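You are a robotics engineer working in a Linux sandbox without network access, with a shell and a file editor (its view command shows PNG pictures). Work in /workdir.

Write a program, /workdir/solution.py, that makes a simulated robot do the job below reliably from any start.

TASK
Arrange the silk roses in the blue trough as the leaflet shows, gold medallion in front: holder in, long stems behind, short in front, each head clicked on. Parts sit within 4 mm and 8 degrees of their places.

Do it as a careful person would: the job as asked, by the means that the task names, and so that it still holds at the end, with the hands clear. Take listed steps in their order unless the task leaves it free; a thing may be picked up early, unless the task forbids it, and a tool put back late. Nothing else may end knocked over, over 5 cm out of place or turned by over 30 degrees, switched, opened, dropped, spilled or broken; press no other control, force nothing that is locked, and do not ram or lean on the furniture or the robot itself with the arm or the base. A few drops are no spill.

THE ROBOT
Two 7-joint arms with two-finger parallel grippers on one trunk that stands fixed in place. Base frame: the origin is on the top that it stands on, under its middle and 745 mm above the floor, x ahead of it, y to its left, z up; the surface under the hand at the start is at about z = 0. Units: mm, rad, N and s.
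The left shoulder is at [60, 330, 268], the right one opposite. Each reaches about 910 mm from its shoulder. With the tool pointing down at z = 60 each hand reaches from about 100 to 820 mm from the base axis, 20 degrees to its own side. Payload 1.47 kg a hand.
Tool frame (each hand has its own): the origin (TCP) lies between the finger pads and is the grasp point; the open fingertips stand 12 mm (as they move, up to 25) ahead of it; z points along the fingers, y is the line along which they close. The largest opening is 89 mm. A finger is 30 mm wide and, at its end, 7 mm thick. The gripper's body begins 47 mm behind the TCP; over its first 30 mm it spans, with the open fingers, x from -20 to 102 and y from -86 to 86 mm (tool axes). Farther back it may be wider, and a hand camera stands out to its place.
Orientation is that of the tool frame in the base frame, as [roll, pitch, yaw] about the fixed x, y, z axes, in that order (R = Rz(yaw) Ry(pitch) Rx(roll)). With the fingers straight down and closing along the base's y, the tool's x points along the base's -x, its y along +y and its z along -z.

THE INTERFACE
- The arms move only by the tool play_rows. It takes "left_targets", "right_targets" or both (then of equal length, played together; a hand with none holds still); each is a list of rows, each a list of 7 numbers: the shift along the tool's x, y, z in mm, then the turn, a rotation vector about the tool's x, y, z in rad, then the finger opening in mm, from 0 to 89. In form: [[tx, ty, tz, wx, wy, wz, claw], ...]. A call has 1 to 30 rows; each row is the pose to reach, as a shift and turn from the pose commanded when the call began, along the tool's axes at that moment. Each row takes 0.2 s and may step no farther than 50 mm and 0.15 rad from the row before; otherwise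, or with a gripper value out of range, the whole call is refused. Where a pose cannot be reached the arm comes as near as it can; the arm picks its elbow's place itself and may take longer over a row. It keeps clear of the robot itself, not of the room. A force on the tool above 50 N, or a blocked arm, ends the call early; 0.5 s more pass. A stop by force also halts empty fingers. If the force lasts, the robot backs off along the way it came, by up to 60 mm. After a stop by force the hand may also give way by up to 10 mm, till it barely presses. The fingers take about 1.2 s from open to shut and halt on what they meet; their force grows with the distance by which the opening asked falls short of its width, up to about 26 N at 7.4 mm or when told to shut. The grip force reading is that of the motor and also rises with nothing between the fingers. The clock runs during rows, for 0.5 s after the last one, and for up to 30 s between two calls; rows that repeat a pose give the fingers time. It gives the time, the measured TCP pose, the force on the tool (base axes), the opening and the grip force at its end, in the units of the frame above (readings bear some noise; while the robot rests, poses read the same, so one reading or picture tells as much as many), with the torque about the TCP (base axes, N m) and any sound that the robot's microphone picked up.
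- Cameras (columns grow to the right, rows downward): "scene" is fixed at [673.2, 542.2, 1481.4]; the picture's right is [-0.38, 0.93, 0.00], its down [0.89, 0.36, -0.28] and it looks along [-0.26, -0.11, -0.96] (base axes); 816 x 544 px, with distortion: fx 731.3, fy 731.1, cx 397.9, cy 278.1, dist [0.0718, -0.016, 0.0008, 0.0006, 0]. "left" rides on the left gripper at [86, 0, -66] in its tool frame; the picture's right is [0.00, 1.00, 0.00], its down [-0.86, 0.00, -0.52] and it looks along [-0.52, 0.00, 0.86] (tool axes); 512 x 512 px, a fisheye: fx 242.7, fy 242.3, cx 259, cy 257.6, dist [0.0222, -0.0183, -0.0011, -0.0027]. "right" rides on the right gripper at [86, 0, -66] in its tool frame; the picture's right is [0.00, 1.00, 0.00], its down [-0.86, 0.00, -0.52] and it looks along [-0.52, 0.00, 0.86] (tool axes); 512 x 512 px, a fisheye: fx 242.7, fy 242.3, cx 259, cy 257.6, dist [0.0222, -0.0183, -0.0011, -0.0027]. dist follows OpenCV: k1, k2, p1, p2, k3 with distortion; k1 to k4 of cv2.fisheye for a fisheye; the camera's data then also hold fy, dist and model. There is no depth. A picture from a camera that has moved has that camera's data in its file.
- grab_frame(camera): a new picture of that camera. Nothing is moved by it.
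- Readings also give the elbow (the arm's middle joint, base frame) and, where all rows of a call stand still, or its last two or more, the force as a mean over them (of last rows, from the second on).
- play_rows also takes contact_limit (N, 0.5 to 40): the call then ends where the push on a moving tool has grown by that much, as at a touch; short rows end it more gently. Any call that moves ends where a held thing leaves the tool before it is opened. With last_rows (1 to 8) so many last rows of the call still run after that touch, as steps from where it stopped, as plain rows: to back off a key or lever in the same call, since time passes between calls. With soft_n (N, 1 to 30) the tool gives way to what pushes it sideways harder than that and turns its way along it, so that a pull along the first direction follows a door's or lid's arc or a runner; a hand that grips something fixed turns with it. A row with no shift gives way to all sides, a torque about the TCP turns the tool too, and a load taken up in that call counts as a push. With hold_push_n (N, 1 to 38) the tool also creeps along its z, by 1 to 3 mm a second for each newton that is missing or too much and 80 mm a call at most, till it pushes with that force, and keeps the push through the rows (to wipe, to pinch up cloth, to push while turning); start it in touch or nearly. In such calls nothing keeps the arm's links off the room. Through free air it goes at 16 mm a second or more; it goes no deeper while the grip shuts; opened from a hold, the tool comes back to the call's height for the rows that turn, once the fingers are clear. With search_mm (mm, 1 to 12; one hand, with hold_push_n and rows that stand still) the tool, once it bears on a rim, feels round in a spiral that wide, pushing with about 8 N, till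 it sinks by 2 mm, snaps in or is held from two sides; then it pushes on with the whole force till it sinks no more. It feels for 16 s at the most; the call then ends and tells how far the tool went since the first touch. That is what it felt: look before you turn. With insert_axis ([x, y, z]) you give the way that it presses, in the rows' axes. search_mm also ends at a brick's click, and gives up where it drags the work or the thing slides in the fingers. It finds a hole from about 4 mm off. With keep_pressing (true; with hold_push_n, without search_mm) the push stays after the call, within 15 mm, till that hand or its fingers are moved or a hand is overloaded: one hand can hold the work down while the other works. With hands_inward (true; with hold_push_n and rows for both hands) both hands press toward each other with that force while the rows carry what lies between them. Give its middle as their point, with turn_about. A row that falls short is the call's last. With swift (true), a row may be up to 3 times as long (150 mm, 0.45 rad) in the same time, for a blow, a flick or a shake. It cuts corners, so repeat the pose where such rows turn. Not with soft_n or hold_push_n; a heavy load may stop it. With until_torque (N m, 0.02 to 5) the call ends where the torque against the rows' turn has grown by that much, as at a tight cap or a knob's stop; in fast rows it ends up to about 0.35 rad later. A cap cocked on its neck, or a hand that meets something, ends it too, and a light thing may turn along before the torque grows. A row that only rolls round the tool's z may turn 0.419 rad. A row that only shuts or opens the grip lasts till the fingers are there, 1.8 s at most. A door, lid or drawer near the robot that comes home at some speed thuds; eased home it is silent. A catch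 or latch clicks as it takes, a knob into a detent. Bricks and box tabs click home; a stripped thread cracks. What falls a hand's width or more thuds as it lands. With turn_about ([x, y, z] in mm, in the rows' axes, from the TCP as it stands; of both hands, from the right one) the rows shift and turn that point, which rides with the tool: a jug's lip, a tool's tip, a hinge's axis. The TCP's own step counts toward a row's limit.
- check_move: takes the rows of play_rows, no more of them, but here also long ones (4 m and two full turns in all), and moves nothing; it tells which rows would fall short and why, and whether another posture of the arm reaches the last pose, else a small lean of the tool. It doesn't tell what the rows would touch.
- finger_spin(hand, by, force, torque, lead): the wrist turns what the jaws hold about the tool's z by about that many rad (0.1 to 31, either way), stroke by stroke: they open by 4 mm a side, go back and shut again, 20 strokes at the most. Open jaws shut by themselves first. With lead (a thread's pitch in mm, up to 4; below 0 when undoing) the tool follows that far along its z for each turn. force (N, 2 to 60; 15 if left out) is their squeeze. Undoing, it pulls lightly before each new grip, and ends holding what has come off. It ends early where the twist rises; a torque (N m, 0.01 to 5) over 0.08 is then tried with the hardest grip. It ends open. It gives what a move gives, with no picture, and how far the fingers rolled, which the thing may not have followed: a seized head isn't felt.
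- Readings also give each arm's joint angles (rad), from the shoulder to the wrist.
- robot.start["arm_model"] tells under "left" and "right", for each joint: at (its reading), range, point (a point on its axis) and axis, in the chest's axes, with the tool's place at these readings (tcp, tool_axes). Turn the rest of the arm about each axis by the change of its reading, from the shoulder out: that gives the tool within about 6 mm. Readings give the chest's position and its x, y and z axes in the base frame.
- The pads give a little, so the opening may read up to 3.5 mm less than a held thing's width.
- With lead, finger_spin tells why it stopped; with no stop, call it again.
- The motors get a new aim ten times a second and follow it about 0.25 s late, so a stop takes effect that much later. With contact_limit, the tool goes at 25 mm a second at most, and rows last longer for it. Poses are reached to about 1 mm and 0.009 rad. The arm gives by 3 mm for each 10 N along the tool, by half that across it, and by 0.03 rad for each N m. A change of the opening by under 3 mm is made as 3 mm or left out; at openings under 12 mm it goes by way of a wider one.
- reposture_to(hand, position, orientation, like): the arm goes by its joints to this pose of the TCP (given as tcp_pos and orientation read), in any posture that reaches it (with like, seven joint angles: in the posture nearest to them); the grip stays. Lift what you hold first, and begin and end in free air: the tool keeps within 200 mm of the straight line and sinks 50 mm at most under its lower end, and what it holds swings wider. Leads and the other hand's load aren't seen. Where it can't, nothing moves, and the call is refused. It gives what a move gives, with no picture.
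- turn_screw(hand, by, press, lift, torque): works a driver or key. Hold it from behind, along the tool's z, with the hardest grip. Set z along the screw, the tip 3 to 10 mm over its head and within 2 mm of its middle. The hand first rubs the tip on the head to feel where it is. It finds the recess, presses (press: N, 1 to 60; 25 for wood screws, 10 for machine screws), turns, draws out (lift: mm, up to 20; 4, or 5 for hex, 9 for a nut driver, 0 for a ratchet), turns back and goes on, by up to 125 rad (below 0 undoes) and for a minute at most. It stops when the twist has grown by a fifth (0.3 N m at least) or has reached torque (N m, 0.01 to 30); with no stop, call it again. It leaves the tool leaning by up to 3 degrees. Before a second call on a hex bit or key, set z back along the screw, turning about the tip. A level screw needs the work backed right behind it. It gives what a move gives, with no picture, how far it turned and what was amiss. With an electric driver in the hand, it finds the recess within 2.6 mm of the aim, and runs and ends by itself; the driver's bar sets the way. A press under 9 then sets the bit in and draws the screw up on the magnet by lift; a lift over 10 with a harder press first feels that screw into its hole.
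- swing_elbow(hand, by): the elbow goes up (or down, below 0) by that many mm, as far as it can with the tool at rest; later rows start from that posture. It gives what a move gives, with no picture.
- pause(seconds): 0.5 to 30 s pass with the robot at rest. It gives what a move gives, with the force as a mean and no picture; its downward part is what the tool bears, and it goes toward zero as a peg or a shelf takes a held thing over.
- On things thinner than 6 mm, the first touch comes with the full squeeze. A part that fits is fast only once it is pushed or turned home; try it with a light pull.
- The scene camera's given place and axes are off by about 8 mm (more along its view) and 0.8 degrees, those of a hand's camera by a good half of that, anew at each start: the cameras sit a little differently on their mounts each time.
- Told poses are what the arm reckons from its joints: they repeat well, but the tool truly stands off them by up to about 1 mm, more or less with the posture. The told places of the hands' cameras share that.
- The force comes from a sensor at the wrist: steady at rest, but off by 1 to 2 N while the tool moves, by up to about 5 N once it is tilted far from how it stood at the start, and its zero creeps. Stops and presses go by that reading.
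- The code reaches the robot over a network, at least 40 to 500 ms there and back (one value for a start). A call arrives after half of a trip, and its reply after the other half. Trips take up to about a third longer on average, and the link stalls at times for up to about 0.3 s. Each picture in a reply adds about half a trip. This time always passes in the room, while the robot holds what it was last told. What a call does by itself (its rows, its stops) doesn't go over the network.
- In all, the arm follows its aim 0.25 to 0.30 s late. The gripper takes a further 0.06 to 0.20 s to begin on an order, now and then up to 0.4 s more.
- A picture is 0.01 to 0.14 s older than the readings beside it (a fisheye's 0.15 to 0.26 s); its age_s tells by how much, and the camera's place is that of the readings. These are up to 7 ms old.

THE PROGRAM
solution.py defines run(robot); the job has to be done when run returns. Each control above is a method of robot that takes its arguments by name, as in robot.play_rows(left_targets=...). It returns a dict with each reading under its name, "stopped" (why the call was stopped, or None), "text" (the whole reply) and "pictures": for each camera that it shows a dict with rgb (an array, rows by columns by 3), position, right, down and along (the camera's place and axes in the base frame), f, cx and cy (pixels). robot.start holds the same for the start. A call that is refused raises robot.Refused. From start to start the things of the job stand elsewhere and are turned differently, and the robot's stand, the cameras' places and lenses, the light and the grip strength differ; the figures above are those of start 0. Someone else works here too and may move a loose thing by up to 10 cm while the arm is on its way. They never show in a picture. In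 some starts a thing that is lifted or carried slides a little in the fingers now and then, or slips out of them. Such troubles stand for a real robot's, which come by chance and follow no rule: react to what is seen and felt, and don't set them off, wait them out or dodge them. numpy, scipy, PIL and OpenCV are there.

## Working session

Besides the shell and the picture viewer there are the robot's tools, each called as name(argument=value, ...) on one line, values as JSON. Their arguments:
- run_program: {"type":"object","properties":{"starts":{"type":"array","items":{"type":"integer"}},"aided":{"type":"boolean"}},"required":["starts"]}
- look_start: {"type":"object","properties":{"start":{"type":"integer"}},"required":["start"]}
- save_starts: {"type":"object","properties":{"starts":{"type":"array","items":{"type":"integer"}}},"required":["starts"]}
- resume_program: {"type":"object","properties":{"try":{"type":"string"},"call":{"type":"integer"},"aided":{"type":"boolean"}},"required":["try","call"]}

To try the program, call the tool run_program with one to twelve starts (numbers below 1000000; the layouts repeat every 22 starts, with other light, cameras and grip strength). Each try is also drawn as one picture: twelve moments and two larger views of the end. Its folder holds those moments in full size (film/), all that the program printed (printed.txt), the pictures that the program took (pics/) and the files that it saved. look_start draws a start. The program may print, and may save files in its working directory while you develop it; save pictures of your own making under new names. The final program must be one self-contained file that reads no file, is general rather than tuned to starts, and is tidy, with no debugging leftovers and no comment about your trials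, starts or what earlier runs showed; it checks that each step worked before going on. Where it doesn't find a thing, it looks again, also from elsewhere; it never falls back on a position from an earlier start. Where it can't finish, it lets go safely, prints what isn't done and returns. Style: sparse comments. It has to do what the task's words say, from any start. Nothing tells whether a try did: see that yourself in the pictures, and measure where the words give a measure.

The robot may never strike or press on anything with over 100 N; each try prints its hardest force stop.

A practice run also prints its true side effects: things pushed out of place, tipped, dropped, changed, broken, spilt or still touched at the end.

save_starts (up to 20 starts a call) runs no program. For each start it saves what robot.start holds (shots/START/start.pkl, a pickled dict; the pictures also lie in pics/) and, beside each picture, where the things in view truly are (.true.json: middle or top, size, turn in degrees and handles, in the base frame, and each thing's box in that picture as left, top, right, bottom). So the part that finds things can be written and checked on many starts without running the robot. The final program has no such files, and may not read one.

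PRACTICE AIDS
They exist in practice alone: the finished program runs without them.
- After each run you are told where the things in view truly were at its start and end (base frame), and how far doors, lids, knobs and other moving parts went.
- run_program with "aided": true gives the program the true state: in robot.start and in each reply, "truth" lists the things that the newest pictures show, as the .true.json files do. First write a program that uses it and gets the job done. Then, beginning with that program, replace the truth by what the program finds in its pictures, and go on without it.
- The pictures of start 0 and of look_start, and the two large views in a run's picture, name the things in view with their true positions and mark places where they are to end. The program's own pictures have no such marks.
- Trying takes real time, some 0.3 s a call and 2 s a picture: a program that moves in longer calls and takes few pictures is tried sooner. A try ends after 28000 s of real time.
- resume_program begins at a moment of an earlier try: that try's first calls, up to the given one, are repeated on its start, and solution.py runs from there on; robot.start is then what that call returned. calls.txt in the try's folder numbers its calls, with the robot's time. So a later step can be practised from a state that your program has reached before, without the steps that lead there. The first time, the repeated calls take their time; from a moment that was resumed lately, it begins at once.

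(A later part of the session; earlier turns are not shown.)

```bash
cd /workdir && cat dev/motion.py
```

```text
"""Arrange the silk roses in the blue trough with the left arm and its camera. Units: mm, rad, N."""
import copy
import itertools
import math

import cv2
import numpy as np
from scipy.optimize import least_squares
from scipy.spatial.transform import Rotation as Rot

PI = math.pi
UP = np.array([0.0, 0.0, 1.0])


def wrap(a, period=2 * PI):
    return (a + period / 2) % period - period / 2


def way(a):
    return np.array([math.cos(a), math.sin(a), 0.0])


def at(p, z):
    return np.array([p[0], p[1], z], float)


def span(a, b):
    return math.hypot(a[0] - b[0], a[1] - b[1])


def down(yaw):
    """Tool axes with the fingers straight down and the camera's side toward yaw."""
    return np.column_stack([way(yaw), way(yaw - PI / 2), -UP])


def turning(a, b):
    """The shortest turn from direction a to direction b."""
    axis = np.cross(a, b)
    return Rot.from_rotvec(axis / max(np.linalg.norm(axis), 1e-9) * math.atan2(np.linalg.norm(axis), a @ b)).as_matrix()


def bearing(d):
    return math.atan2(d[1], d[0])


class Trouble(Exception):
    pass


class Chain:
    """Kinematics of one arm, used to keep its elbow out of the room behind the robot."""

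    def __init__(self, start, side):
        model, chest = start["arm_model"][side], np.array(start["chest position"])
        self.zero, self.limits = np.array(model["at"]), np.array(model["range"])
        self.points, self.tcp = np.array(model["point"]) + chest, np.array(model["tcp"]) + chest
        self.axes = np.array([a / np.linalg.norm(a) for a in np.array(model["axis"])])
        self.tool = np.array(model["tool_axes"]).T
        self.shoulder, self.ahead = self.points[0], way(0)

    def forward(self, q):
        R, t, points, axes = np.eye(3), np.zeros(3), [], []
        turns = Rot.from_rotvec(self.axes * (q - self.zero)[:, None]).as_matrix()
        for p, a, turn in zip(self.points, self.axes, turns):
            points.append(R @ p + t)
            axes.append(R @ a)
            t, R = t + R @ (p - turn @ p), R @ turn
        return R @ self.tcp + t, R @ self.tool, np.array(points), np.array(axes)

    def solve(self, p, R, q):
        """Joint angles near q for a pose; None if there are none. The wrist rolls only for a tilted tool."""
        for _ in range(40):
            here, turned, points, axes = self.forward(q)
            error = np.r_[p - here, 300 * Rot.from_matrix(R @ turned.T).as_rotvec()]
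            if np.linalg.norm(error) < 0.5:
                q = np.r_[q[:6], wrap(q[6])]
                room = np.minimum(q - self.limits[:, 0], self.limits[:, 1] - q)
                return q if room.min() > 0.05 and room[6] > 0.15 and q[3] > 0.6 else None
            J = np.vstack([np.cross(axes, here - points).T, 300 * axes.T])
            J[:, 4 if R[2, 2] < -0.98 else 2] = 0
            step = J.T @ np.linalg.solve(J @ J.T + 25 * np.eye(6), error)
            q = q + step / max(1.0, np.abs(step).max() / 0.3)
        return None

    def postures(self, p, R):
        """Postures for a pose that keep the camera off the trunk and the elbow forward."""
        if span(p + 90 * R[:, 0], (0, 0)) < 110:
            return []
        outward = bearing(p - self.shoulder)
        roll = bearing(R[:, 0]) - outward
        found = []
        for q5, q6, q7 in ((2.95, -1.2, roll - PI), (0.0, 1.2, roll)):
            for lean in (-0.35, 0.35):
                q = self.solve(p, R, np.array([-outward, lean, 0.0, 2.1, q5, q6, q7]))
                if q is not None and abs(q[2]) < 1.9:
                    found.append(q)
        return [q for q in found if ((self.forward(q)[2][2:4] - self.shoulder) @ self.ahead).min() > -175]

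    def lowest(self, q0, q1):
        return min(self.forward(q0 + t * (q1 - q0))[0][2] for t in np.linspace(0, 1, 11))


class Arm:
    def __init__(self, robot, side):
        self.robot, self.side = robot, side
        self.chain = Chain(robot.start, side)
        self.read(robot.start)
        self.claw, self.wrist = 89.0, np.sign(self.q[5])

    def read(self, reply):
        get = lambda key: np.array(reply[f"{self.side}_{key}"], float)
        self.p, self.q, self.force = get("tcp_pos"), get("joint angles"), get("ft_force")
        self.R = Rot.from_euler("xyz", get("orientation")).as_matrix()
        self.yaw = bearing(self.R[:, 0])
        self.gap, self.text, self.stopped = float(get("finger_gap")), reply["text"], reply["stopped"]

    def play(self, rows, **options):
        rows = [[float(v) for v in row] + [float(self.claw)] for row in rows]
        self.read(self.robot.play_rows(**{f"{self.side}_targets": rows}, **options))

    def shift(self, d, turn=(0, 0, 0), step=30, settle=0, **options):
        """Straight move by d (base axes). True if nothing stopped it."""
        d, turn = self.R.T @ np.asarray(d, float), np.asarray(turn, float)
        n = min(30 - settle, math.ceil(max(np.linalg.norm(d) / step, np.linalg.norm(turn) / 0.14, 1)))
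        self.play([np.r_[d, turn] * min(k / n, 1) for k in range(1, n + settle + 1)], **options)
        return not self.stopped and "out of reach" not in self.text

    def move(self, p, R=None, **options):
        R = down(self.yaw) if R is None else R
        return self.shift(p - self.p, Rot.from_matrix(self.R.T @ R).as_rotvec(), **options)

    def grip(self, claw):
        self.claw = claw
        self.play([np.zeros(6)] * 2)

    def swing(self, q, floor, splits=3):
        """Go by the joints to posture q, in shorter hops where one would dip or is refused."""
        p, R = self.chain.forward(q)[:2]
        if not splits or self.chain.lowest(self.q, q) > floor - 12:
            try:
                self.read(self.robot.reposture_to(
                    hand=self.side, position=p.tolist(), like=q.tolist(),
                    orientation=Rot.from_matrix(R).as_euler("xyz").tolist()))
                return not self.stopped and np.linalg.norm(self.p - p) < 15
            except self.robot.Refused:
                if not splits:
                    return False
        half = (self.q + q) / 2
        p, R = self.chain.forward(half)[:2]
        raised = self.chain.solve(at(p, max(p[2], floor)), R, half)
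        return self.swing(half if raised is None else raised, floor, splits - 1) and self.swing(q, floor, splits - 1)

    def travel(self, p, R):
        """Go through free air to a pose, in a posture that keeps the elbow clear."""
        floor = min(self.p[2], p[2])
        cost = lambda q: (q[5] * self.wrist < 0, np.abs(q - self.q)[:4].max())
        for q in sorted(self.chain.postures(p, R), key=cost):
            if (q[5] * self.q[5] > 0 or self.turn_wrist()) and self.swing(q, floor):
                return True
            if self.stopped:
                break
        return False

    def turn_wrist(self):
        """Turn the wrist over, in the free air ahead. Turned over, it lets the elbow stay farther forward."""
        chain = self.chain
        options = chain.postures(chain.shoulder + 350 * chain.ahead + 60 * UP, down(bearing(chain.ahead) + PI / 2))
        for sign in (np.sign(self.q[5]), -np.sign(self.q[5])):
            q = min((q for q in options if q[5] * sign > 0), key=lambda q: np.abs(q - self.q)[:4].max())
            if not self.swing(q, min(self.p[2], 280)):
                return False
        return True
```

```bash
cd /workdir && cat dev/vision.py
```

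```text
def spin(a):
    return np.column_stack([way(a), way(a + PI / 2), UP])


def ramp(v, lo, hi):
    return np.clip((v - lo) / (hi - lo), 0, 1).astype(np.float32)


def box(xs, ys, zs):
    return np.stack(np.meshgrid(xs, ys, zs, indexing="ij"), -1).reshape(-1, 3).astype(float)


def ring(radius, z, n=12):
    return np.array([at(radius * way(2 * PI * k / n), z) for k in range(n)])


def rounded(length, width, radius, z):
    corners = box(np.linspace(-1, 1, 5), (-1, 1), [0]) * [length / 2 - radius, width / 2 - radius, 0]
    return np.vstack([ring(radius, z, 16) + corner for corner in corners])


def stem_parts(length):
    """A stem with its foot at the origin; the lower leaf points along x."""
    outline = [(0, 1), (0.2, 7.2), (0.45, 9.9), (0.75, 6.6), (1, 0)]
    leaf = np.array([[3.3 + 18.9 * t, side * w, 44 + 24.1 * t] for t, w in outline for side in (-1, 1)])
    shaft = np.vstack([ring(2.6, 0), ring(3.8, 5), ring(3.8, length - 8)])
    peg = np.vstack([ring(2.2, length - 8), ring(2.2, length)])
    return [shaft, peg, leaf - 1.7 * UP, leaf * [-1, 1, 1] + 1.7 * UP]


BOARD, SOCKET, FLOOR, TOP = 9.0, 22.0, 44.0, 80.0
LENGTH = {"long": 128.0, "short": 93.0}
HOLES = box((-66, 0, 66), (-28, 28), [0])
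HEAD = [np.vstack([ring(26.3, 0, 24), ring(23, 7, 16), ring(10, 10), ring(22.5, -10, 16), ring(14, -18)])]
# Each thing as a list of convex parts. A head's origin is the middle of its rim, the holder's that of its top.
PARTS = {
    "trough": [np.vstack([rounded(211, 106, 14, 81), rounded(207, 102, 12, 85), rounded(202, 97, 10, 43),
                          rounded(160, 60, 10, 9)])],
    "holder": [np.vstack([rounded(194, 89, 9, 0), rounded(190, 85, 9, -44)])],
    "handle": [box((-52, 52), (-5, 5), (TOP, TOP + 24))],
    "long": stem_parts(128), "short": stem_parts(93),
    "pink": HEAD, "red": HEAD, "yellow": HEAD, "white": HEAD,
}
# How surely each pixel of a view shows a kind of thing, from 0 to 1.
COVER = {
    "board": lambda v: ramp(v.r - v.b, 0.15, 0.3),
    "trough": lambda v: ramp(v.b - v.r, 0.0, 0.25),
    "filled trough": lambda v: np.max([COVER["trough"](v), COVER["holder"](v),
                                       ramp(v.b - v.r, -0.38, -0.28) * ramp(v.r, 0.0, -0.1)], 0),
    "holder": lambda v: ramp(v.green, 0.08, 0.25),
    "stem": lambda v: ramp(v.green, 0.08, 0.35),
    "stem on holder": lambda v: ramp(v.green / np.median(np.r_[v.green[(abs(v.green - 0.33) < 0.15) & v.open], 0.33]),
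                                     1.25, 1.6),
    "gold": lambda v: ramp(v.b, -0.45, -0.8) * ramp(v.r, 0.1, 0.25),
    "pink": lambda v: ramp(v.r + v.b, 0.15, 0.55),
    "red": lambda v: ramp(v.r + v.b, 0.2, 0.8),
    "yellow": lambda v: ramp(v.b, -0.45, -0.85) * ramp(v.r, -0.1, 0.05),
    "white": lambda v: ramp(abs(v.r - v.b - 0.06), 0.27, 0.14) * ramp(v.green, 0.27, 0.17) * ramp(v.light, 1.0, 0.85),
}


class Thing:
    """A thing's kind and pose; sunk is how much of its lower end is out of sight."""

    def __init__(self, kind, p, R=np.eye(3), sunk=-np.inf):
        self.kind, self.p, self.R, self.sunk = kind, np.asarray(p, float), R, sunk
        self.yaw, self.lean = bearing(R[:, 0]), math.acos(np.clip(R[2, 2], -1, 1))

    def point(self, local):
        return self.p + np.asarray(local, float) @ self.R.T

    def parts(self):
        return [self.point(np.maximum(part, [-np.inf, -np.inf, self.sunk])) for part in PARTS[self.kind]]

    def middle(self):
        return self.point([0, 0, LENGTH.get(self.kind, 0) / 2])

    def cloud(self):
        return np.vstack([np.linspace(part, np.roll(part, k, 0), 12).reshape(-1, 3)
                          for part in self.parts() for k in (1, len(part) // 4, len(part) // 2)])

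    def moved(self, shift, turn=np.eye(3), pivot=np.zeros(3)):
        return Thing(self.kind, pivot + shift + turn @ (self.p - pivot), turn @ self.R, self.sunk)

    def on(self, frame):
        """From the axes of frame to those of the base."""
        return self.moved(frame.p, frame.R)

    def seen_from(self, frame):
        return self.moved(-frame.p @ frame.R, frame.R.T)


def without(views, things):
    """Copies of the views that leave these things out."""
    return [copy.copy(view).hide([part for thing in things for part in thing.parts()], 3) for view in views]


class View:
    """A picture of the hand camera, white-balanced on the gripper's body."""

    def __init__(self, picture, arm, mount):
        axes = np.column_stack([picture[key] for key in ("right", "down", "along")])
        self.told = np.array(picture["position"], float), Rot.from_matrix(axes).as_matrix()
        self.f, self.c = np.array([picture["f"], picture["fy"]]), np.array([picture["cx"], picture["cy"]])
        self.k = np.array(picture["dist"], float)
        self.place(mount)
        raw = picture["rgb"].astype(np.float32)
        white = np.median(raw[470:495, 215:300], (0, 1))
        rgb = cv2.GaussianBlur(np.minimum(raw / white, 255 / white.max()), (0, 0), 0.6) + 0.02
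        self.light = rgb[..., 1]
        self.r, self.b = np.log(rgb[..., 0] / self.light), np.log(rgb[..., 2] / self.light)
        self.green = np.minimum(-0.6 * self.r - 0.5 * self.b, 0.1 - 2 * self.r)
        rows, columns = np.indices(self.light.shape)
        self.open = (np.hypot(columns - self.c[0], rows - self.c[1]) < 258) & (rows < 400)
        g, tip = 0.48 * arm.gap + 0.5, 26 - 13 * (arm.gap / 89) ** 2.5
        finger = np.vstack([box((-16, 16), (g, g + 9), [tip]), box((-16, 16), (g, g + 16), (tip - 13, tip - 42))])
        link = np.vstack([box((-14, 14), (g + 2, g + 26), [tip - 40]), box((-9, 9), (20, g + 55), [-52])])
        self.hide([arm.p + part * [1, side, 1] @ arm.R.T for part in (finger, link) for side in (-1, 1)])

    def place(self, mount):
        p, R = self.told
        self.p, self.R = p + R @ mount[:3], R @ Rot.from_rotvec(mount[3:]).as_matrix()
        return self

    def bend(self, t):
        return 1 + t ** 2 * (self.k[0] + t ** 2 * (self.k[1] + t ** 2 * (self.k[2] + t ** 2 * self.k[3])))

    def pixel(self, points):
        X = (points - self.p) @ self.R
        r = np.hypot(X[..., 0], X[..., 1]) + 1e-9
        t = np.arctan2(r, X[..., 2])
        return X[..., :2] * (t * self.bend(np.minimum(t, 1.4)) / r)[..., None] * self.f + self.c

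    def hit(self, pixels, z):
        """Where the rays through these pixels meet the level z."""
        x = (pixels - self.c) / self.f
        t = r = np.hypot(x[..., 0], x[..., 1]) + 1e-9
        for _ in range(5):
            t = r / self.bend(t)
        ray = np.concatenate([x * (np.sin(t) / r)[..., None], np.cos(t)[..., None]], -1) @ self.R.T
        return self.p + ray * ((z - self.p[2]) / np.minimum(ray[..., 2], -0.05))[..., None]

    def hide(self, parts, rim=0):
        """Leave these convex parts out of all that is measured in this view."""
        mask = np.zeros(self.open.shape, np.uint8)
        for part in parts:
            cv2.fillConvexPoly(mask, cv2.convexHull(self.pixel(part).round().astype(np.int32)), 1)
        self.open = self.open & (cv2.dilate(mask, np.ones((2 * rim + 1,) * 2, np.uint8)) == 0)
        return self

    def sample(self, image, points):
        """The image's values at these points; NaN where they aren't in view."""
        column, row = np.clip(self.pixel(points).round().astype(int), 0, len(image) - 1).T
        return np.where(self.open[row, column], image[row, column], np.nan)

    def holes(self):
        """Pixels of small dark spots in the holder's green."""
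        around = cv2.medianBlur((np.clip(self.light, 0, 1) * 255).astype(np.uint8), 25) / 255
        dark = 1 - self.light / np.maximum(around, 0.03)
        count, labels, stats, _ = cv2.connectedComponentsWithStats(((dark > 0.3) & self.open).astype(np.uint8))
        found = []
        for n in range(1, count):
            x, y, w, h, area = stats[n]
            if 8 < area < 330 and area > 0.55 * w * h and max(w, h) < 2 * min(w, h) and min(x, y) > 4:
                crop = np.s_[y - 4:y + h + 4, x - 4:x + w + 4]
                spot = cv2.dilate((labels[crop] == n).astype(np.uint8), np.ones((3, 3), np.uint8)) > 0
                if np.mean(self.green[crop][~spot] > 0.15) > 0.8 and self.open[crop][spot].all():
                    m = cv2.moments(ramp(dark[crop], 0.12, 0.42) * spot)
                    found.append([x - 4 + m["m10"] / m["m00"], y - 4 + m["m01"] / m["m00"]])
        return np.array(found).reshape(-1, 2)


class Patch:
    """The part of a view around some points, redrawn without distortion."""

    def __init__(self, view, cover, points, margin):
        rays = (points - view.p) / np.linalg.norm(points - view.p, axis=1)[:, None]
        along = rays.mean(0) / np.linalg.norm(rays.mean(0))
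        side = np.cross(rays[np.argmin(rays @ along)], along)
        side /= np.linalg.norm(side)
        self.p, self.R = view.p, np.column_stack([side, np.cross(along, side), along])
        self.f, self.corner = view.f[0], 0
        self.f *= min(1, 200 / np.ptp(self.flat(points), axis=0).max())
        flat = self.flat(points)
        self.corner, self.size = flat.min(0) - margin, tuple(int(n) for n in np.ptp(flat, axis=0) + 2 * margin)
        u, v = np.meshgrid(*[np.arange(n) + c for n, c in zip(self.size, self.corner)])
        source = view.pixel(view.p + np.dstack([u, v, np.full_like(u, self.f)]) @ self.R.T).astype(np.float32)
        self.cover = cv2.remap(cover.astype(np.float32), source, None, cv2.INTER_LINEAR)
        self.open = cv2.remap(view.open.astype(np.float32), source, None, cv2.INTER_LINEAR)

    def flat(self, points):
        X = (points - self.p) @ self.R
        return X[:, :2] / np.maximum(X[:, 2:], 5) * self.f - self.corner

    def draw(self, parts):
        canvas = np.zeros((4 * self.size[1], 4 * self.size[0]), np.uint8)
        for part in parts:
            outline = cv2.convexHull(np.clip(self.flat(part) * 64 + 24, -9e4, 9e4).astype(np.int32))
            cv2.fillConvexPoly(canvas, outline, 255, shift=4)
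        return cv2.resize(canvas, self.size, interpolation=cv2.INTER_AREA) / np.float32(255)

    def misfit(self, parts, blur):
        return cv2.GaussianBlur((self.draw(parts) - self.cover) * self.open, (0, 0), blur).ravel()


def fit(views, cover, thing, doubt, axes=np.eye(3), pivot=None, blurs=(3, 1)):
    """Move a thing till its outline matches the cover in all views.

    doubt gives the expected shifts along and turns about the axes; zeros keep them. The result tells the
    share of the outline that is covered and a gain to rank rival fits by.
    """
    pivot, points = thing.p if pivot is None else pivot, np.vstack(thing.parts())
    patches = [Patch(view, COVER[cover](view), points, 4 * blurs[0]) for view in views]
    levers = [np.linalg.norm(np.cross(axis, points - pivot), axis=1).max() for axis in axes.T]
    doubt = np.array(doubt, float)
    steps = np.diag(0.5 / np.r_[1, 1, 1, levers])[doubt > 0]
    stiff, x = np.diag(0.3 * (steps.sum(1) / doubt[doubt > 0]) ** 2), np.zeros(len(steps))

    def posed(x):
        shift, turn = (x @ steps).reshape(2, 3) @ axes.T
        return thing.moved(shift, Rot.from_rotvec(turn).as_matrix(), pivot)

    def misfit(x, blur):
        parts = posed(x).parts()
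        return np.concatenate([patch.misfit(parts, blur) for patch in patches])

    for blur in blurs:
        for _ in range(10):
            J = np.array([misfit(x + e, blur) - misfit(x - e, blur) for e in np.eye(len(x))]) / 2
            move = np.linalg.solve(J @ J.T + stiff + 0.01 * np.eye(len(x)), -J @ misfit(x, blur) - stiff @ x)
            x = x + np.clip(move, -3 * blur, 3 * blur)
            if np.abs(move).max() < 0.1 * blur:
                break
    found = posed(x)
    drawn = [patch.draw(found.parts()) * patch.open for patch in patches]
    area, met = np.array([[d.sum(), (d * patch.cover).sum()] for d, patch in zip(drawn, patches)]).T
    found.share = met.sum() / max(area.sum(), 60)
    found.gain = (2 * met - area) @ [patch.f ** -2 for patch in patches]
    return found


def match_holes(view, z, stretch):
    """The holder with its top at level z, and the numbers and pixels of its holes; None if not seen."""
    pixels = view.holes()
    spots, pattern, found = view.hit(pixels, z) @ [1, 1j, 0], HOLES @ [1, 1j, 0], None
    for a, b in itertools.combinations(spots, 2):
        for i, j in itertools.permutations(range(6), 2):
            turn = (b - a) / (pattern[j] - pattern[i])
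            if abs(abs(turn) - 1) < stretch and turn.imag >= 0:
                apart = np.abs((a + turn * (pattern - pattern[i]))[:, None] - spots)
                seen = np.flatnonzero(apart.min(1) < 3)
                if len(seen) > (len(found[1]) if found else 4):
                    near = apart.argmin(1)[seen]
                    turn, middle = np.polyfit(pattern[seen], spots[near], 1)
                    found = Thing("holder", [middle.real, middle.imag, z], spin(np.angle(turn))), seen, pixels[near]
    return found


def calibrate(sights):
    """The camera's offset on its mount and the holder's pose, from its holes in several views."""
    first = sights[0][1]

    def misfit(x):
        holes = Thing("holder", at(x[6:], first.p[2]), spin(x[8])).point(HOLES)
        errors = [view.place(x[:6]).pixel(holes[seen if holder.R[:, 0] @ first.R[:, 0] > 0 else 5 - seen]) - pixels
                  for view, holder, seen, pixels in sights]
        return np.r_[np.vstack(errors).ravel(), 0.04 * x[:3], 30 * x[3:6]]

    best = least_squares(misfit, np.r_[np.zeros(6), first.p[:2], first.yaw], x_scale="jac")
    return best.x[:6], Thing("holder", at(best.x[6:], first.p[2]), spin(best.x[8])), best.fun[:-6].std()


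class Grid:
    """Level points in rows and columns, round the middle of a frame and along its axes."""

    def __init__(self, frame, length, width, step):
        xs, ys = np.arange(-length / 2, length / 2, step), np.arange(-width / 2, width / 2, step)
        self.R, self.step, self.shape = frame.R, step, (len(xs), len(ys))
        self.points = frame.point(box(xs, ys, [0]))


def agreed(views, cover, points):
    """The least cover of each point among the three nearest views, if two of them show it."""
    values = np.array([view.sample(COVER[cover](view), points) for view in views])
    order = np.argsort([np.linalg.norm(points - view.p, axis=1) for view in views], 0)
    values = np.take_along_axis(values, order[:3], 0)
    return np.where(np.isfinite(values).sum(0) > 1, np.nan_to_num(values, nan=1).min(0), 0)


def within(trough, points, rim):
    return (np.abs((points - trough.p) @ trough.R)[..., :2] < [105 + rim, 52.5 + rim]).all(-1)


def find_outline(views, grid, kind, size):
    """The pose at which the rim of a box of this size stands out best from its surroundings, if it does."""
    cover, best = agreed(views, kind, grid.points + size[2] * UP).reshape(grid.shape), (0.15, None)
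    cells = box(*[np.arange(-65, 66)] * 2, [0]).reshape(131, 131, 3)
    for yaw in np.arange(0, PI, 0.035):
        out = (np.abs(cells @ spin(yaw)) - np.array(size) / 2 / grid.step)[..., :2].max(2)
        rim, around = (out > -3) & (out < -0.5), (out > 1.5) & (out < 6)
        score = cv2.filter2D(cover, -1, rim / rim.sum() - around / around.sum(), borderType=cv2.BORDER_CONSTANT)
        if score.max() > best[0]:
            best = score.max(), Thing(kind, grid.points[score.argmax()], grid.R @ spin(yaw))
    return best[1]


def best_fit(views, cover, guesses, doubt):
    rough = [fit(views, cover, guess, doubt, blurs=(doubt[0] / 1.6,)) for guess in guesses]
    return fit(views, cover, max(rough, key=lambda stem: stem.gain), doubt, blurs=(2, 1))


def nearest(views, p, count):
    return sorted(views, key=lambda view: span(view.p, p))[:count]


def find_standing(views, grid, trough):
    """The stems that stand outside the trough: in a socket, on the board or on a socket's rim."""
    points, stems = grid.points[~within(trough, grid.points, 3)], []
    spots = points[agreed(views, "stem", points + 50 * UP) > 0.3]
    height = np.mean([agreed(views, "stem", spots + z * UP) for z in range(34, 94, 6)], 0)
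    for spot in spots[np.argsort(-height)[:(height > 0.75).sum()]]:
        if all(span(spot, stem.p) > 12 for stem in stems):
            guesses = [Thing(kind, at(spot, BOARD + raised), spin(k * PI / 3), SOCKET - raised)
                       for kind in LENGTH for k in range(3) for raised in (0, SOCKET)]
            stems.append(best_fit(nearest(views, spot, 3), "stem", guesses, (4, 4, 0, 0, 0, 1)))
    return [stem for stem in stems if stem.share > 0.65]


def find_fallen(views, grid, trough, known, kinds):
    """Stems of these kinds that lie or lean beside the trough or on it, the clearest first."""
    stems = []
    for cover, hidden, levels in (("stem", [trough], np.arange(4, 110, 5)), ("stem on holder", [], np.arange(83, 155, 5))):
        shown = without(views, known + hidden + stems)
        filled = np.array([agreed(shown, cover, grid.points + z * UP) for z in levels]) > 0.5
        mask = cv2.dilate(filled.any(0).reshape(grid.shape).astype(np.uint8), np.ones((5, 5), np.uint8))
        count, labels = cv2.connectedComponents(mask)
        for n in range(1, count):
            level, cell = np.nonzero(filled & (labels.ravel() == n))
            cloud = grid.points[cell] + levels[level, None] * UP
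            if len(cloud) > 60:
                axis = np.linalg.svd(cloud - cloud.mean(0), full_matrices=False)[2][0]
                ends = np.percentile((cloud - cloud.mean(0)) @ axis, [1, 99])
                middle = cloud.mean(0) + ends.mean() * axis
                if ends[1] - ends[0] > 40:
                    stem = best_fit(nearest(shown, middle, 3), cover, lying(middle, axis, kinds), (8, 8, 8, 0.5, 0.5, 0.5))
                    stems += [stem] * bool(stem.share > 0.5)
    return sorted(stems, key=lambda stem: -stem.gain)


def lying(middle, axis, kinds):
    """The ways in which a stem may lie along an axis."""
    side = np.cross(UP, axis) / np.linalg.norm(np.cross(UP, axis))
    return [Thing(kind, middle - z * LENGTH[kind] / 2, np.column_stack([side, np.cross(z, side), z]) @ spin(roll))
            for kind in kinds for z in (axis, -axis) for roll in (-PI / 4, 0, PI / 4, PI / 2)]


def shade(view, head):
    """The colour of a head that matched as red or pink."""
    points = head.point(box(*[np.arange(-12, 13, 2)] * 2, [0]))
    red, blue = (np.nansum(view.sample(np.exp(channel) * view.light, points)) for channel in (view.r, view.b))
    return head.kind if head.kind not in ("pink", "red") else "red" if red > 2 * blue else "pink"


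def find_heads(views, grid, trough, colour):
    """Places where a disc of this colour stands out from its surroundings, the clearest first."""
    points = grid.points + 48 * UP
    cover = agreed(views, colour, points).reshape(grid.shape)
    radius = grid.step * np.hypot(*np.mgrid[-20:21, -20:21])
    disc, around = radius < 20, (radius > 30) & (radius < 38)
    score = cv2.filter2D(cover, -1, disc / disc.sum() - around / around.sum()).ravel()
    score[within(trough, points, 15)] = 0
    heads = []
    while score.max() > 0.4:
        heads.append(Thing(colour, at(points[score.argmax()], 52), grid.R))
        score[np.linalg.norm(points - heads[-1].p, axis=1) < 40] = 0
    return [head for head in heads if shade(*nearest(views, head.p, 1), head) == colour]
```

```bash
cd /workdir && sed -n 1,380p dev/job.py
```

```text
# Holes are numbered as in HOLES; the odd ones are in the back row, away from the medallion.
STEMS = {3: "long", 5: "long", 1: "long", 2: "short", 4: "short", 0: "short"}
HEADS = {0: "pink", 2: "yellow", 4: "pink", 1: "white", 3: "red", 5: "white"}
GRASP = {"long": 119.0, "short": 92.0}
ASKEW = math.radians(20)
CRUISE = 275.0
LENS = np.array([86.0, 0.0, -66.0])
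STATIONS = (0, 217, 1.3), (1, 217, -1.4), (1, 165, 1.4), (2, 165, 0), (2, 217, 1.3), (0, 165, -1.3)


def hand(claw):
    """Boxes (low and high corner, in the tool's axes) round the fingers, links, body, camera and wrist."""
    halves = (16 + claw / 2, 58 + claw / 3, 55, 25, 55)
    spans = ((-16, 16, 26), (-9, 9, -25), (-26, 32, -47), (30, 114, -62), (-55, 55, -115))
    return np.array([[[low, -half, -330], [high, half, front]] for half, (low, high, front) in zip(halves, spans)])


def around(step, turns):
    """Offsets in a plane, from the middle outward."""
    grid = box(*[np.arange(-turns, turns + 1)] * 2, [0]) @ [[1, 0, 0], [0.5, 0.87, 0], [0, 0, 0]]
    offsets = [step * p for p in grid if np.linalg.norm(p) < turns + 0.1]
    return sorted(offsets, key=lambda p: math.hypot(p[0], 1.1 * p[1]))


def grips(stem):
    """Tool poses that bring the fingertips' lowest edge to a fallen stem's axis. The first one lets it be stood up."""
    others = itertools.product((0, 0.25, -0.25, 0.45, -0.45), (0, 0.35, -0.35, 0.7, -0.7),
                               (83, 24, LENGTH[stem.kind] - 14, 9), (0, PI))
    for roll, lean, along, side in ((0, np.clip(stem.lean - 0.6, 0, 1), 83, PI), *others):
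        R = spin(bearing(stem.R[:, 2])) @ Rot.from_euler("yx", [lean, roll]).as_matrix() @ down(side)
        grasp = stem.point([0, 0, along])
        if R[2, 0] > -0.4 and 15 * abs(roll) < max(grasp[2] - BOARD - 2, 1):
            yield grasp - R @ [np.clip(-45 * R[2, 0], -15, 15), 0, 26], R


class Job:
    def __init__(self, robot):
        self.robot, self.arm = robot, Arm(robot, "left")
        self.mount = np.zeros(6)
        self.board = self.grid = self.trough = self.holder = self.view = None
        self.held = self.width = self.taken = None
        self.stems, self.heads, self.loose, self.chosen, self.gripped = {}, {}, [], [], []
        self.filled, self.dropped, self.surveys = False, False, 0
        self.troubles = Trouble, robot.Refused, ValueError, cv2.error

    # Moving and looking

    def look(self):
        return View(self.robot.grab_frame(camera="left")["pictures"]["left"], self.arm, self.mount)

    def postures(self, p, R):
        return [q for q in self.arm.chain.postures(p, R) if q[5] * self.arm.wrist > 0]

    def reaches(self, p, R):
        return bool(self.postures(p, R))

    def strain(self, p, heading):
        """How far the last joint is turned at this pose."""
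        return min((abs(q[6]) for q in self.postures(p, down(heading))), default=PI)

    def obstacles(self):
        things = self.loose + self.placed() + [self.trough, Thing("handle", self.trough.p, self.trough.R)]
        return np.vstack([thing.cloud() for thing in things])

    def clear(self, p, R, heights=(0,)):
        """Whether the hand keeps off all known things, at this pose raised by each of the heights."""
        points, boxes = ((self.obstacles() - p) @ R)[:, None], hand(self.arm.claw)
        return not any((abs(points - z * R[2] - boxes.mean(1)) < np.ptp(boxes, axis=1) / 2 + 5).all(2).any()
                       for z in heights)

    def room(self, p, R):
        """Whether the hand can come straight down to this pose. It chooses the wrist's posture for that."""
        if (p - 330 * R[:, 2] - self.board.p) @ self.board.R[:, 1] < 200 and self.clear(p, R, range(7, 170, 20)):
            for _ in range(2):
                if self.reaches(p, R) and self.reaches(at(p, CRUISE), R):
                    return True
                self.arm.wrist *= -1
        return False

    def rise(self, z=CRUISE, gently=0):
        if gently:
            self.arm.shift(gently * UP, step=6)
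        for _ in range(3):
            if self.arm.p[2] < z - 5:
                self.arm.shift((z - self.arm.p[2]) * UP, step=25)
        if self.held:
            self.holding()

    def fly(self, *poses):
        """Go over the things to the first of these poses that is in reach."""
        for p, R in sorted(poses, key=lambda pose: not self.reaches(*pose)):
            if self.arm.travel(p, R):
                return
            if self.held:
                self.holding()
            if self.arm.stopped:
                raise Trouble("the arm met something on its way")
        raise Trouble("a place is out of reach")

    def hover(self, p, headings, ahead=0.0):
        """Fly to one of these headings, with the point ahead of the TCP at p."""
        self.fly(*[(p - ahead * way(a), down(a)) for a in headings])

    def ease(self, p, R=None, step=8, limit=4):
        if not self.arm.move(p, R, step=step, contact_limit=limit):
            raise Trouble("the hand touched something")

    def spot_board(self):
        """Find the work board from high up. Its y axis points back toward the arm."""
        chain, views = self.arm.chain, []
        self.rise(360)
        self.surveys += 1
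        for turn in (0.3, -0.2, -0.7):
            self.hover(at(chain.shoulder + (300 + 30 * self.surveys) * way(turn), 360), (PI, 2.5, 3.8))
            views.append(self.look())
        grid = Grid(Thing("table", at(chain.shoulder + 300 * way(0), 0)), 1400, 1600, 8)
        board = find_outline(views, grid, "board", (760, 320, BOARD))
        if board is None:
            raise Trouble("the board isn't seen")
        self.board = board.moved(0, spin(PI * (board.R[:, 1] @ (board.p - chain.shoulder) > 0)), board.p)
        self.grid, chain.ahead = Grid(self.board, 1000, 420, 2), -self.board.R[:, 1]

    def survey(self, reach=340):
        """Pictures along a zigzag over the board, from other places each time."""
        self.rise()
        self.surveys += 1
        xs, y = np.linspace(-reach, reach, round(reach / 75) + 1 + self.surveys % 2), 20 * ((self.surveys + 1) % 3) - 50
        views = []
        for k, x in enumerate(xs[::-1] if (self.arm.p - self.board.p) @ self.board.R[:, 0] > 0 else xs):
            p = self.board.point([x, y + 30 * (-1) ** k, CRUISE])
            self.hover(p, self.board.yaw + PI / 2 + np.array([0, -0.65, 0.65]))
            views.append(self.look())
        return views

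    def lengthwise(self, thing):
        return thing.yaw % PI + np.array([0, PI])

    def nearer_first(self, headings):
        return sorted(headings, key=lambda a: abs(wrap(a - self.arm.yaw)))

    def place(self, hole):
        return at(self.trough.point(HOLES[hole]), TOP)

    def placed(self):
        return [thing.on(self.trough) for thing in (*self.stems.values(), *self.heads.values())]

    def in_hand(self):
        return [self.held.on(self.arm)] if self.held else []

    def refit_trough(self, views, trough, blurs=(3, 1)):
        things = [thing.on(trough) for thing in (*self.stems.values(), *self.heads.values())] + self.in_hand()
        cover = "filled trough" if self.filled else "trough"
        return fit(without(views, things), cover, trough, (9, 9, 0, 0, 0, 0.2), blurs=blurs)

    def track(self):
        """Find the trough again from where the hand is. True if it is where it was."""
        self.view = self.look()
        seen = self.refit_trough([self.view], self.trough)
        if seen.share > 0.8 and np.abs(seen.point(HOLES) - self.trough.point(HOLES)).max() < 3.5:
            return True
        seen = self.refit_trough([self.view], seen, (5, 2, 1))
        self.trough = seen if seen.share > 0.8 else self.spot_trough(self.survey(200))
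        return False

    def approach(self, go):
        """Make a move that depends on the trough's place, till the trough is found where it was."""
        for _ in range(4):
            go()
            if self.held:
                self.holding()
            if self.track():
                return
        raise Trouble("the trough doesn't stay put")

    def spot_trough(self, views):
        seen = find_outline(views, self.grid, "trough", (210, 105, 82))
        if seen is None:
            raise Trouble("the trough isn't seen")
        if self.trough and seen.R[:, 0] @ self.trough.R[:, 0] < 0:
            seen = seen.moved(0, spin(PI), seen.p)
        return self.refit_trough(nearest(views, seen.p, 2), seen, (5, 2, 1))

    def tool_pose(self, target):
        """The pose of the tool that brings the held thing to target."""
        R = target.R @ self.held.R.T
        return target.p - R @ self.held.p, R

    def take(self, thing, width):
        self.arm.grip(0)
        if abs(self.arm.gap - width) > 3.5:
            self.arm.grip(min(89, width + 25))
            raise Trouble(f"the grip missed ({thing.kind})")
        held, pads = thing.seen_from(self.arm), np.array([1, 0, 1])
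        self.held = Thing(held.kind, held.p * pads, turning(held.R[:, 2], held.R[:, 2] * pads) @ held.R)
        self.width, self.taken = width, (self.arm.p, self.arm.R)

    def lift(self, z=CRUISE):
        """Raise what was gripped. If it is caught, a light and steady pull eases it out."""
        arm = self.arm
        free, rest = arm.p[2] + 22, arm.force[2]
        arm.shift(25 * UP, step=6, contact_limit=5)
        for _ in range(40):
            if arm.p[2] > free:
                return self.rise(z)
            arm.shift(np.clip(3 - 0.3 * (rest - arm.force[2]), 0, 3) * UP, settle=12)
        self.release(self.width + 12)
        raise Trouble("it is caught")

    def holding(self):
        if self.arm.gap < 0.6 * self.width:
            kind, self.held, self.dropped = self.held.kind, None, True
            raise Trouble(f"it slipped out of the fingers ({kind})")

    def release(self, claw):
        self.arm.grip(claw)
        self.held = None

    def lower(self):
        """Lower the held thing onto the board, let go and rise."""
        arm = self.arm
        lowest = self.held.on(arm).cloud()[:, 2].min()
        if arm.shift((BOARD + 20 - lowest) * UP, step=12, contact_limit=3):
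            arm.shift(-36 * UP, step=2, contact_limit=2)
        self.release(min(89, self.width + 20))
        self.rise(gently=40)

    def lay_down(self):
        """Lay the held stem on a free part of the board, where there is room to take it again."""
        stem, cloud = self.held.on(self.arm), self.obstacles()[:, :2]
        places = self.board.point(box((0, 45, -45, 90, -90), (-100, -70, -125), [BOARD + 9]))
        for p, a in itertools.product(places, self.board.yaw + PI / 4 * np.array([0, 4, 1, 3, 5, 7, 2, 6])):
            laid = lying(p, way(a), [stem.kind])[1]
            R = spin(a - bearing(stem.R[:, 2])) @ stem.R
            tool = self.tool_pose(Thing(stem.kind, laid.p, R))
            if (all(np.linalg.norm(cloud - end[:2], axis=1).min() > 35 for end in (laid.p, p, 2 * p - laid.p))
                    and self.room(*next(grips(laid))) and self.room(*tool)):
                self.fly((at(tool[0], CRUISE), tool[1]))
                self.lower()
                return laid
        raise Trouble("there is no free place on the board")

    def set_down(self):
        """Put a head back on its pin, a stem on a free place and the holder where it stood."""
        self.rise(CRUISE + 30)
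        if self.held.kind in LENGTH:
            return self.lay_down()
        p, R = self.taken
        self.hover(at(p, CRUISE), [bearing(R[:, 0])])
        self.ease(p + 25 * UP, R, step=20)
        self.arm.move(p - 2 * UP, R, step=2, contact_limit=3)
        self.release(self.width + 22)

    # Trough and holder

    def prepare(self):
        """Find trough and holder, calibrate the camera on the holder's holes, and find the front."""
        self.arm.grip(89)
        self.spot_board()
        self.arm.wrist = -1
        views = self.survey()
        self.holder = self.spot_holder(views)
        for _ in range(4):
            sights = []
            for k, z, aside in STATIONS:
                heading = bearing(self.holder.p - self.arm.chain.shoulder) + 1.1 + 2 * k
                self.hover(at(self.holder.p - 70 * way(heading + aside), z), heading + np.array([0, 0.4, -0.4]))
                view = self.look()
                match = match_holes(view, TOP - 27, 0.15)
                if match:
                    sights.append((view, *match))
                    self.holder = match[0]
            if len(sights) > 4:
                mount, self.holder, error = calibrate(sights)
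                if error < 0.5:
                    break
            else:
                self.holder = self.spot_holder(self.survey())
        else:
            raise Trouble("the camera couldn't be calibrated")
        self.mount = mount
        self.trough = self.spot_trough([view.place(mount) for view in views])
        self.overlook()
        self.find_front()

    def find_front(self):
        """Look at the trough's far side: it bears the medallion, or it is plain blue and is the back."""
        if self.trough.R[:, 1] @ (self.trough.p - self.arm.chain.shoulder) > 0:
            self.trough = self.trough.moved(0, spin(PI), self.trough.p)
        middle, plain = self.trough.point(box(np.arange(-6, 7, 2), [-52], np.arange(54, 67, 2))), 0
        headings = self.trough.yaw - PI / 2 + np.array([0, 0.5, -0.5, 1, -1])
        for aside in (0, 50, -50, 90, -90):
            self.hover(self.trough.point([aside, -150, 215]), headings, LENS[0])
            view = self.look()
            gold, blue = (np.nan_to_num(view.sample(COVER[cover](view), middle)).mean() for cover in ("gold", "trough"))
            if gold > 0.3:
                return
            plain += blue > 0.6
            if plain == 2:
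                self.trough = self.trough.moved(0, spin(PI), self.trough.p)
                return
        raise Trouble("the medallion isn't seen")

    def spot_holder(self, views):
        matches = [(span(view.p, match[0].p), match[0]) for view in views
                   for match in [match_holes(view, TOP - 27, 0.15)] if match]
        if not matches:
            raise Trouble("the holder isn't seen")
        return min(matches, key=lambda match: match[0])[1]

    def overlook(self):
        """Measure the empty trough from straight above."""
        self.rise(215)
        self.approach(lambda: self.hover(at(self.trough.p, 215), self.lengthwise(self.trough), 60))
        self.trough = self.refit_trough([self.view], self.trough)

    def pick_holder(self):
        arm = self.arm
        arm.grip(89)
        self.overlook()
        for _ in range(6):
            self.hover(at(self.holder.p, 215), self.lengthwise(self.holder))
            before = self.holder
            self.ease(at(before.p, 150), step=20)
            match = match_holes(self.look(), TOP - 27, 0.04)
            self.holder = match[0] if match else self.spot_holder(self.survey())
            if match and span(before.p, self.holder.p) < 1.5:
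                break
            self.rise(215)
        else:
            raise Trouble("the holder doesn't stay put")
        heading = arm.yaw + wrap(self.holder.yaw - arm.yaw, PI)
        arm.claw = 40
        self.ease(at(self.holder.p, 115), down(heading), step=15)
        self.ease(at(self.holder.p, 81), down(heading))
        self.take(Thing("holder", self.holder.p, spin(heading)), 10)
        self.lift(228)

    def put_holder(self):
        arm = self.arm
        self.pick_holder()
        for _ in range(2):
            self.track()
            self.hover(at(self.trough.p, 228), self.nearer_first(self.lengthwise(self.trough)))
            level = lambda p, z: Thing("holder", at(p, z), spin(arm.yaw + wrap(self.trough.yaw - arm.yaw, PI)))
            for z in (150, 135):
                self.holding()
                seen = fit([self.look()], "holder", self.held.on(arm), (3, 1, 5, 0.01, 0.03, 0.05), arm.R, arm.p)
                self.held = seen.seen_from(arm)
                arm.move(*self.tool_pose(level(self.trough.p, z)), step=10, contact_limit=5)
            for offset in around(2.2, 1):
                self.aim(level(self.trough.p + offset, 135), 5)
                if arm.shift(-16 * UP, step=3, contact_limit=5):
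                    arm.shift(-46 * UP, step=5, contact_limit=6)
                self.holding()
                if self.held.on(arm).p[2] < TOP + 15:
                    self.release(40)
                    self.filled = True
                    return self.rise(215)
                arm.shift((135 - self.held.on(arm).p[2]) * UP, step=8)
            self.rise(228)
            self.hover(at(self.holder.p, 228), self.lengthwise(self.holder))
        raise Trouble("the holder doesn't go into the trough")

    def check_holder(self):
        self.arm.grip(89)
        for turn in (0, 1, -1):
            self.approach(lambda: self.hover(at(self.trough.p, 215), self.lengthwise(self.trough) + turn, 40))
            match = match_holes(self.view, TOP, 0.025)
            if match and span(match[0].p, self.trough.p) < 6:
                return
        raise Trouble("the holder doesn't sit in the trough")

    # Stems

    def pick_stem(self, stem, hole):
        arm, length = self.arm, LENGTH[stem.kind]
        goal, foot = self.place(hole), stem.p[2]
        self.rise()
        facing = stem.yaw + PI * (way(stem.yaw) @ way(self.board.yaw + 1) < 0)
        self.hover(at(stem.p, 230), facing + np.array([0.8, 0.8 + PI, -0.8, PI - 0.8]))
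```

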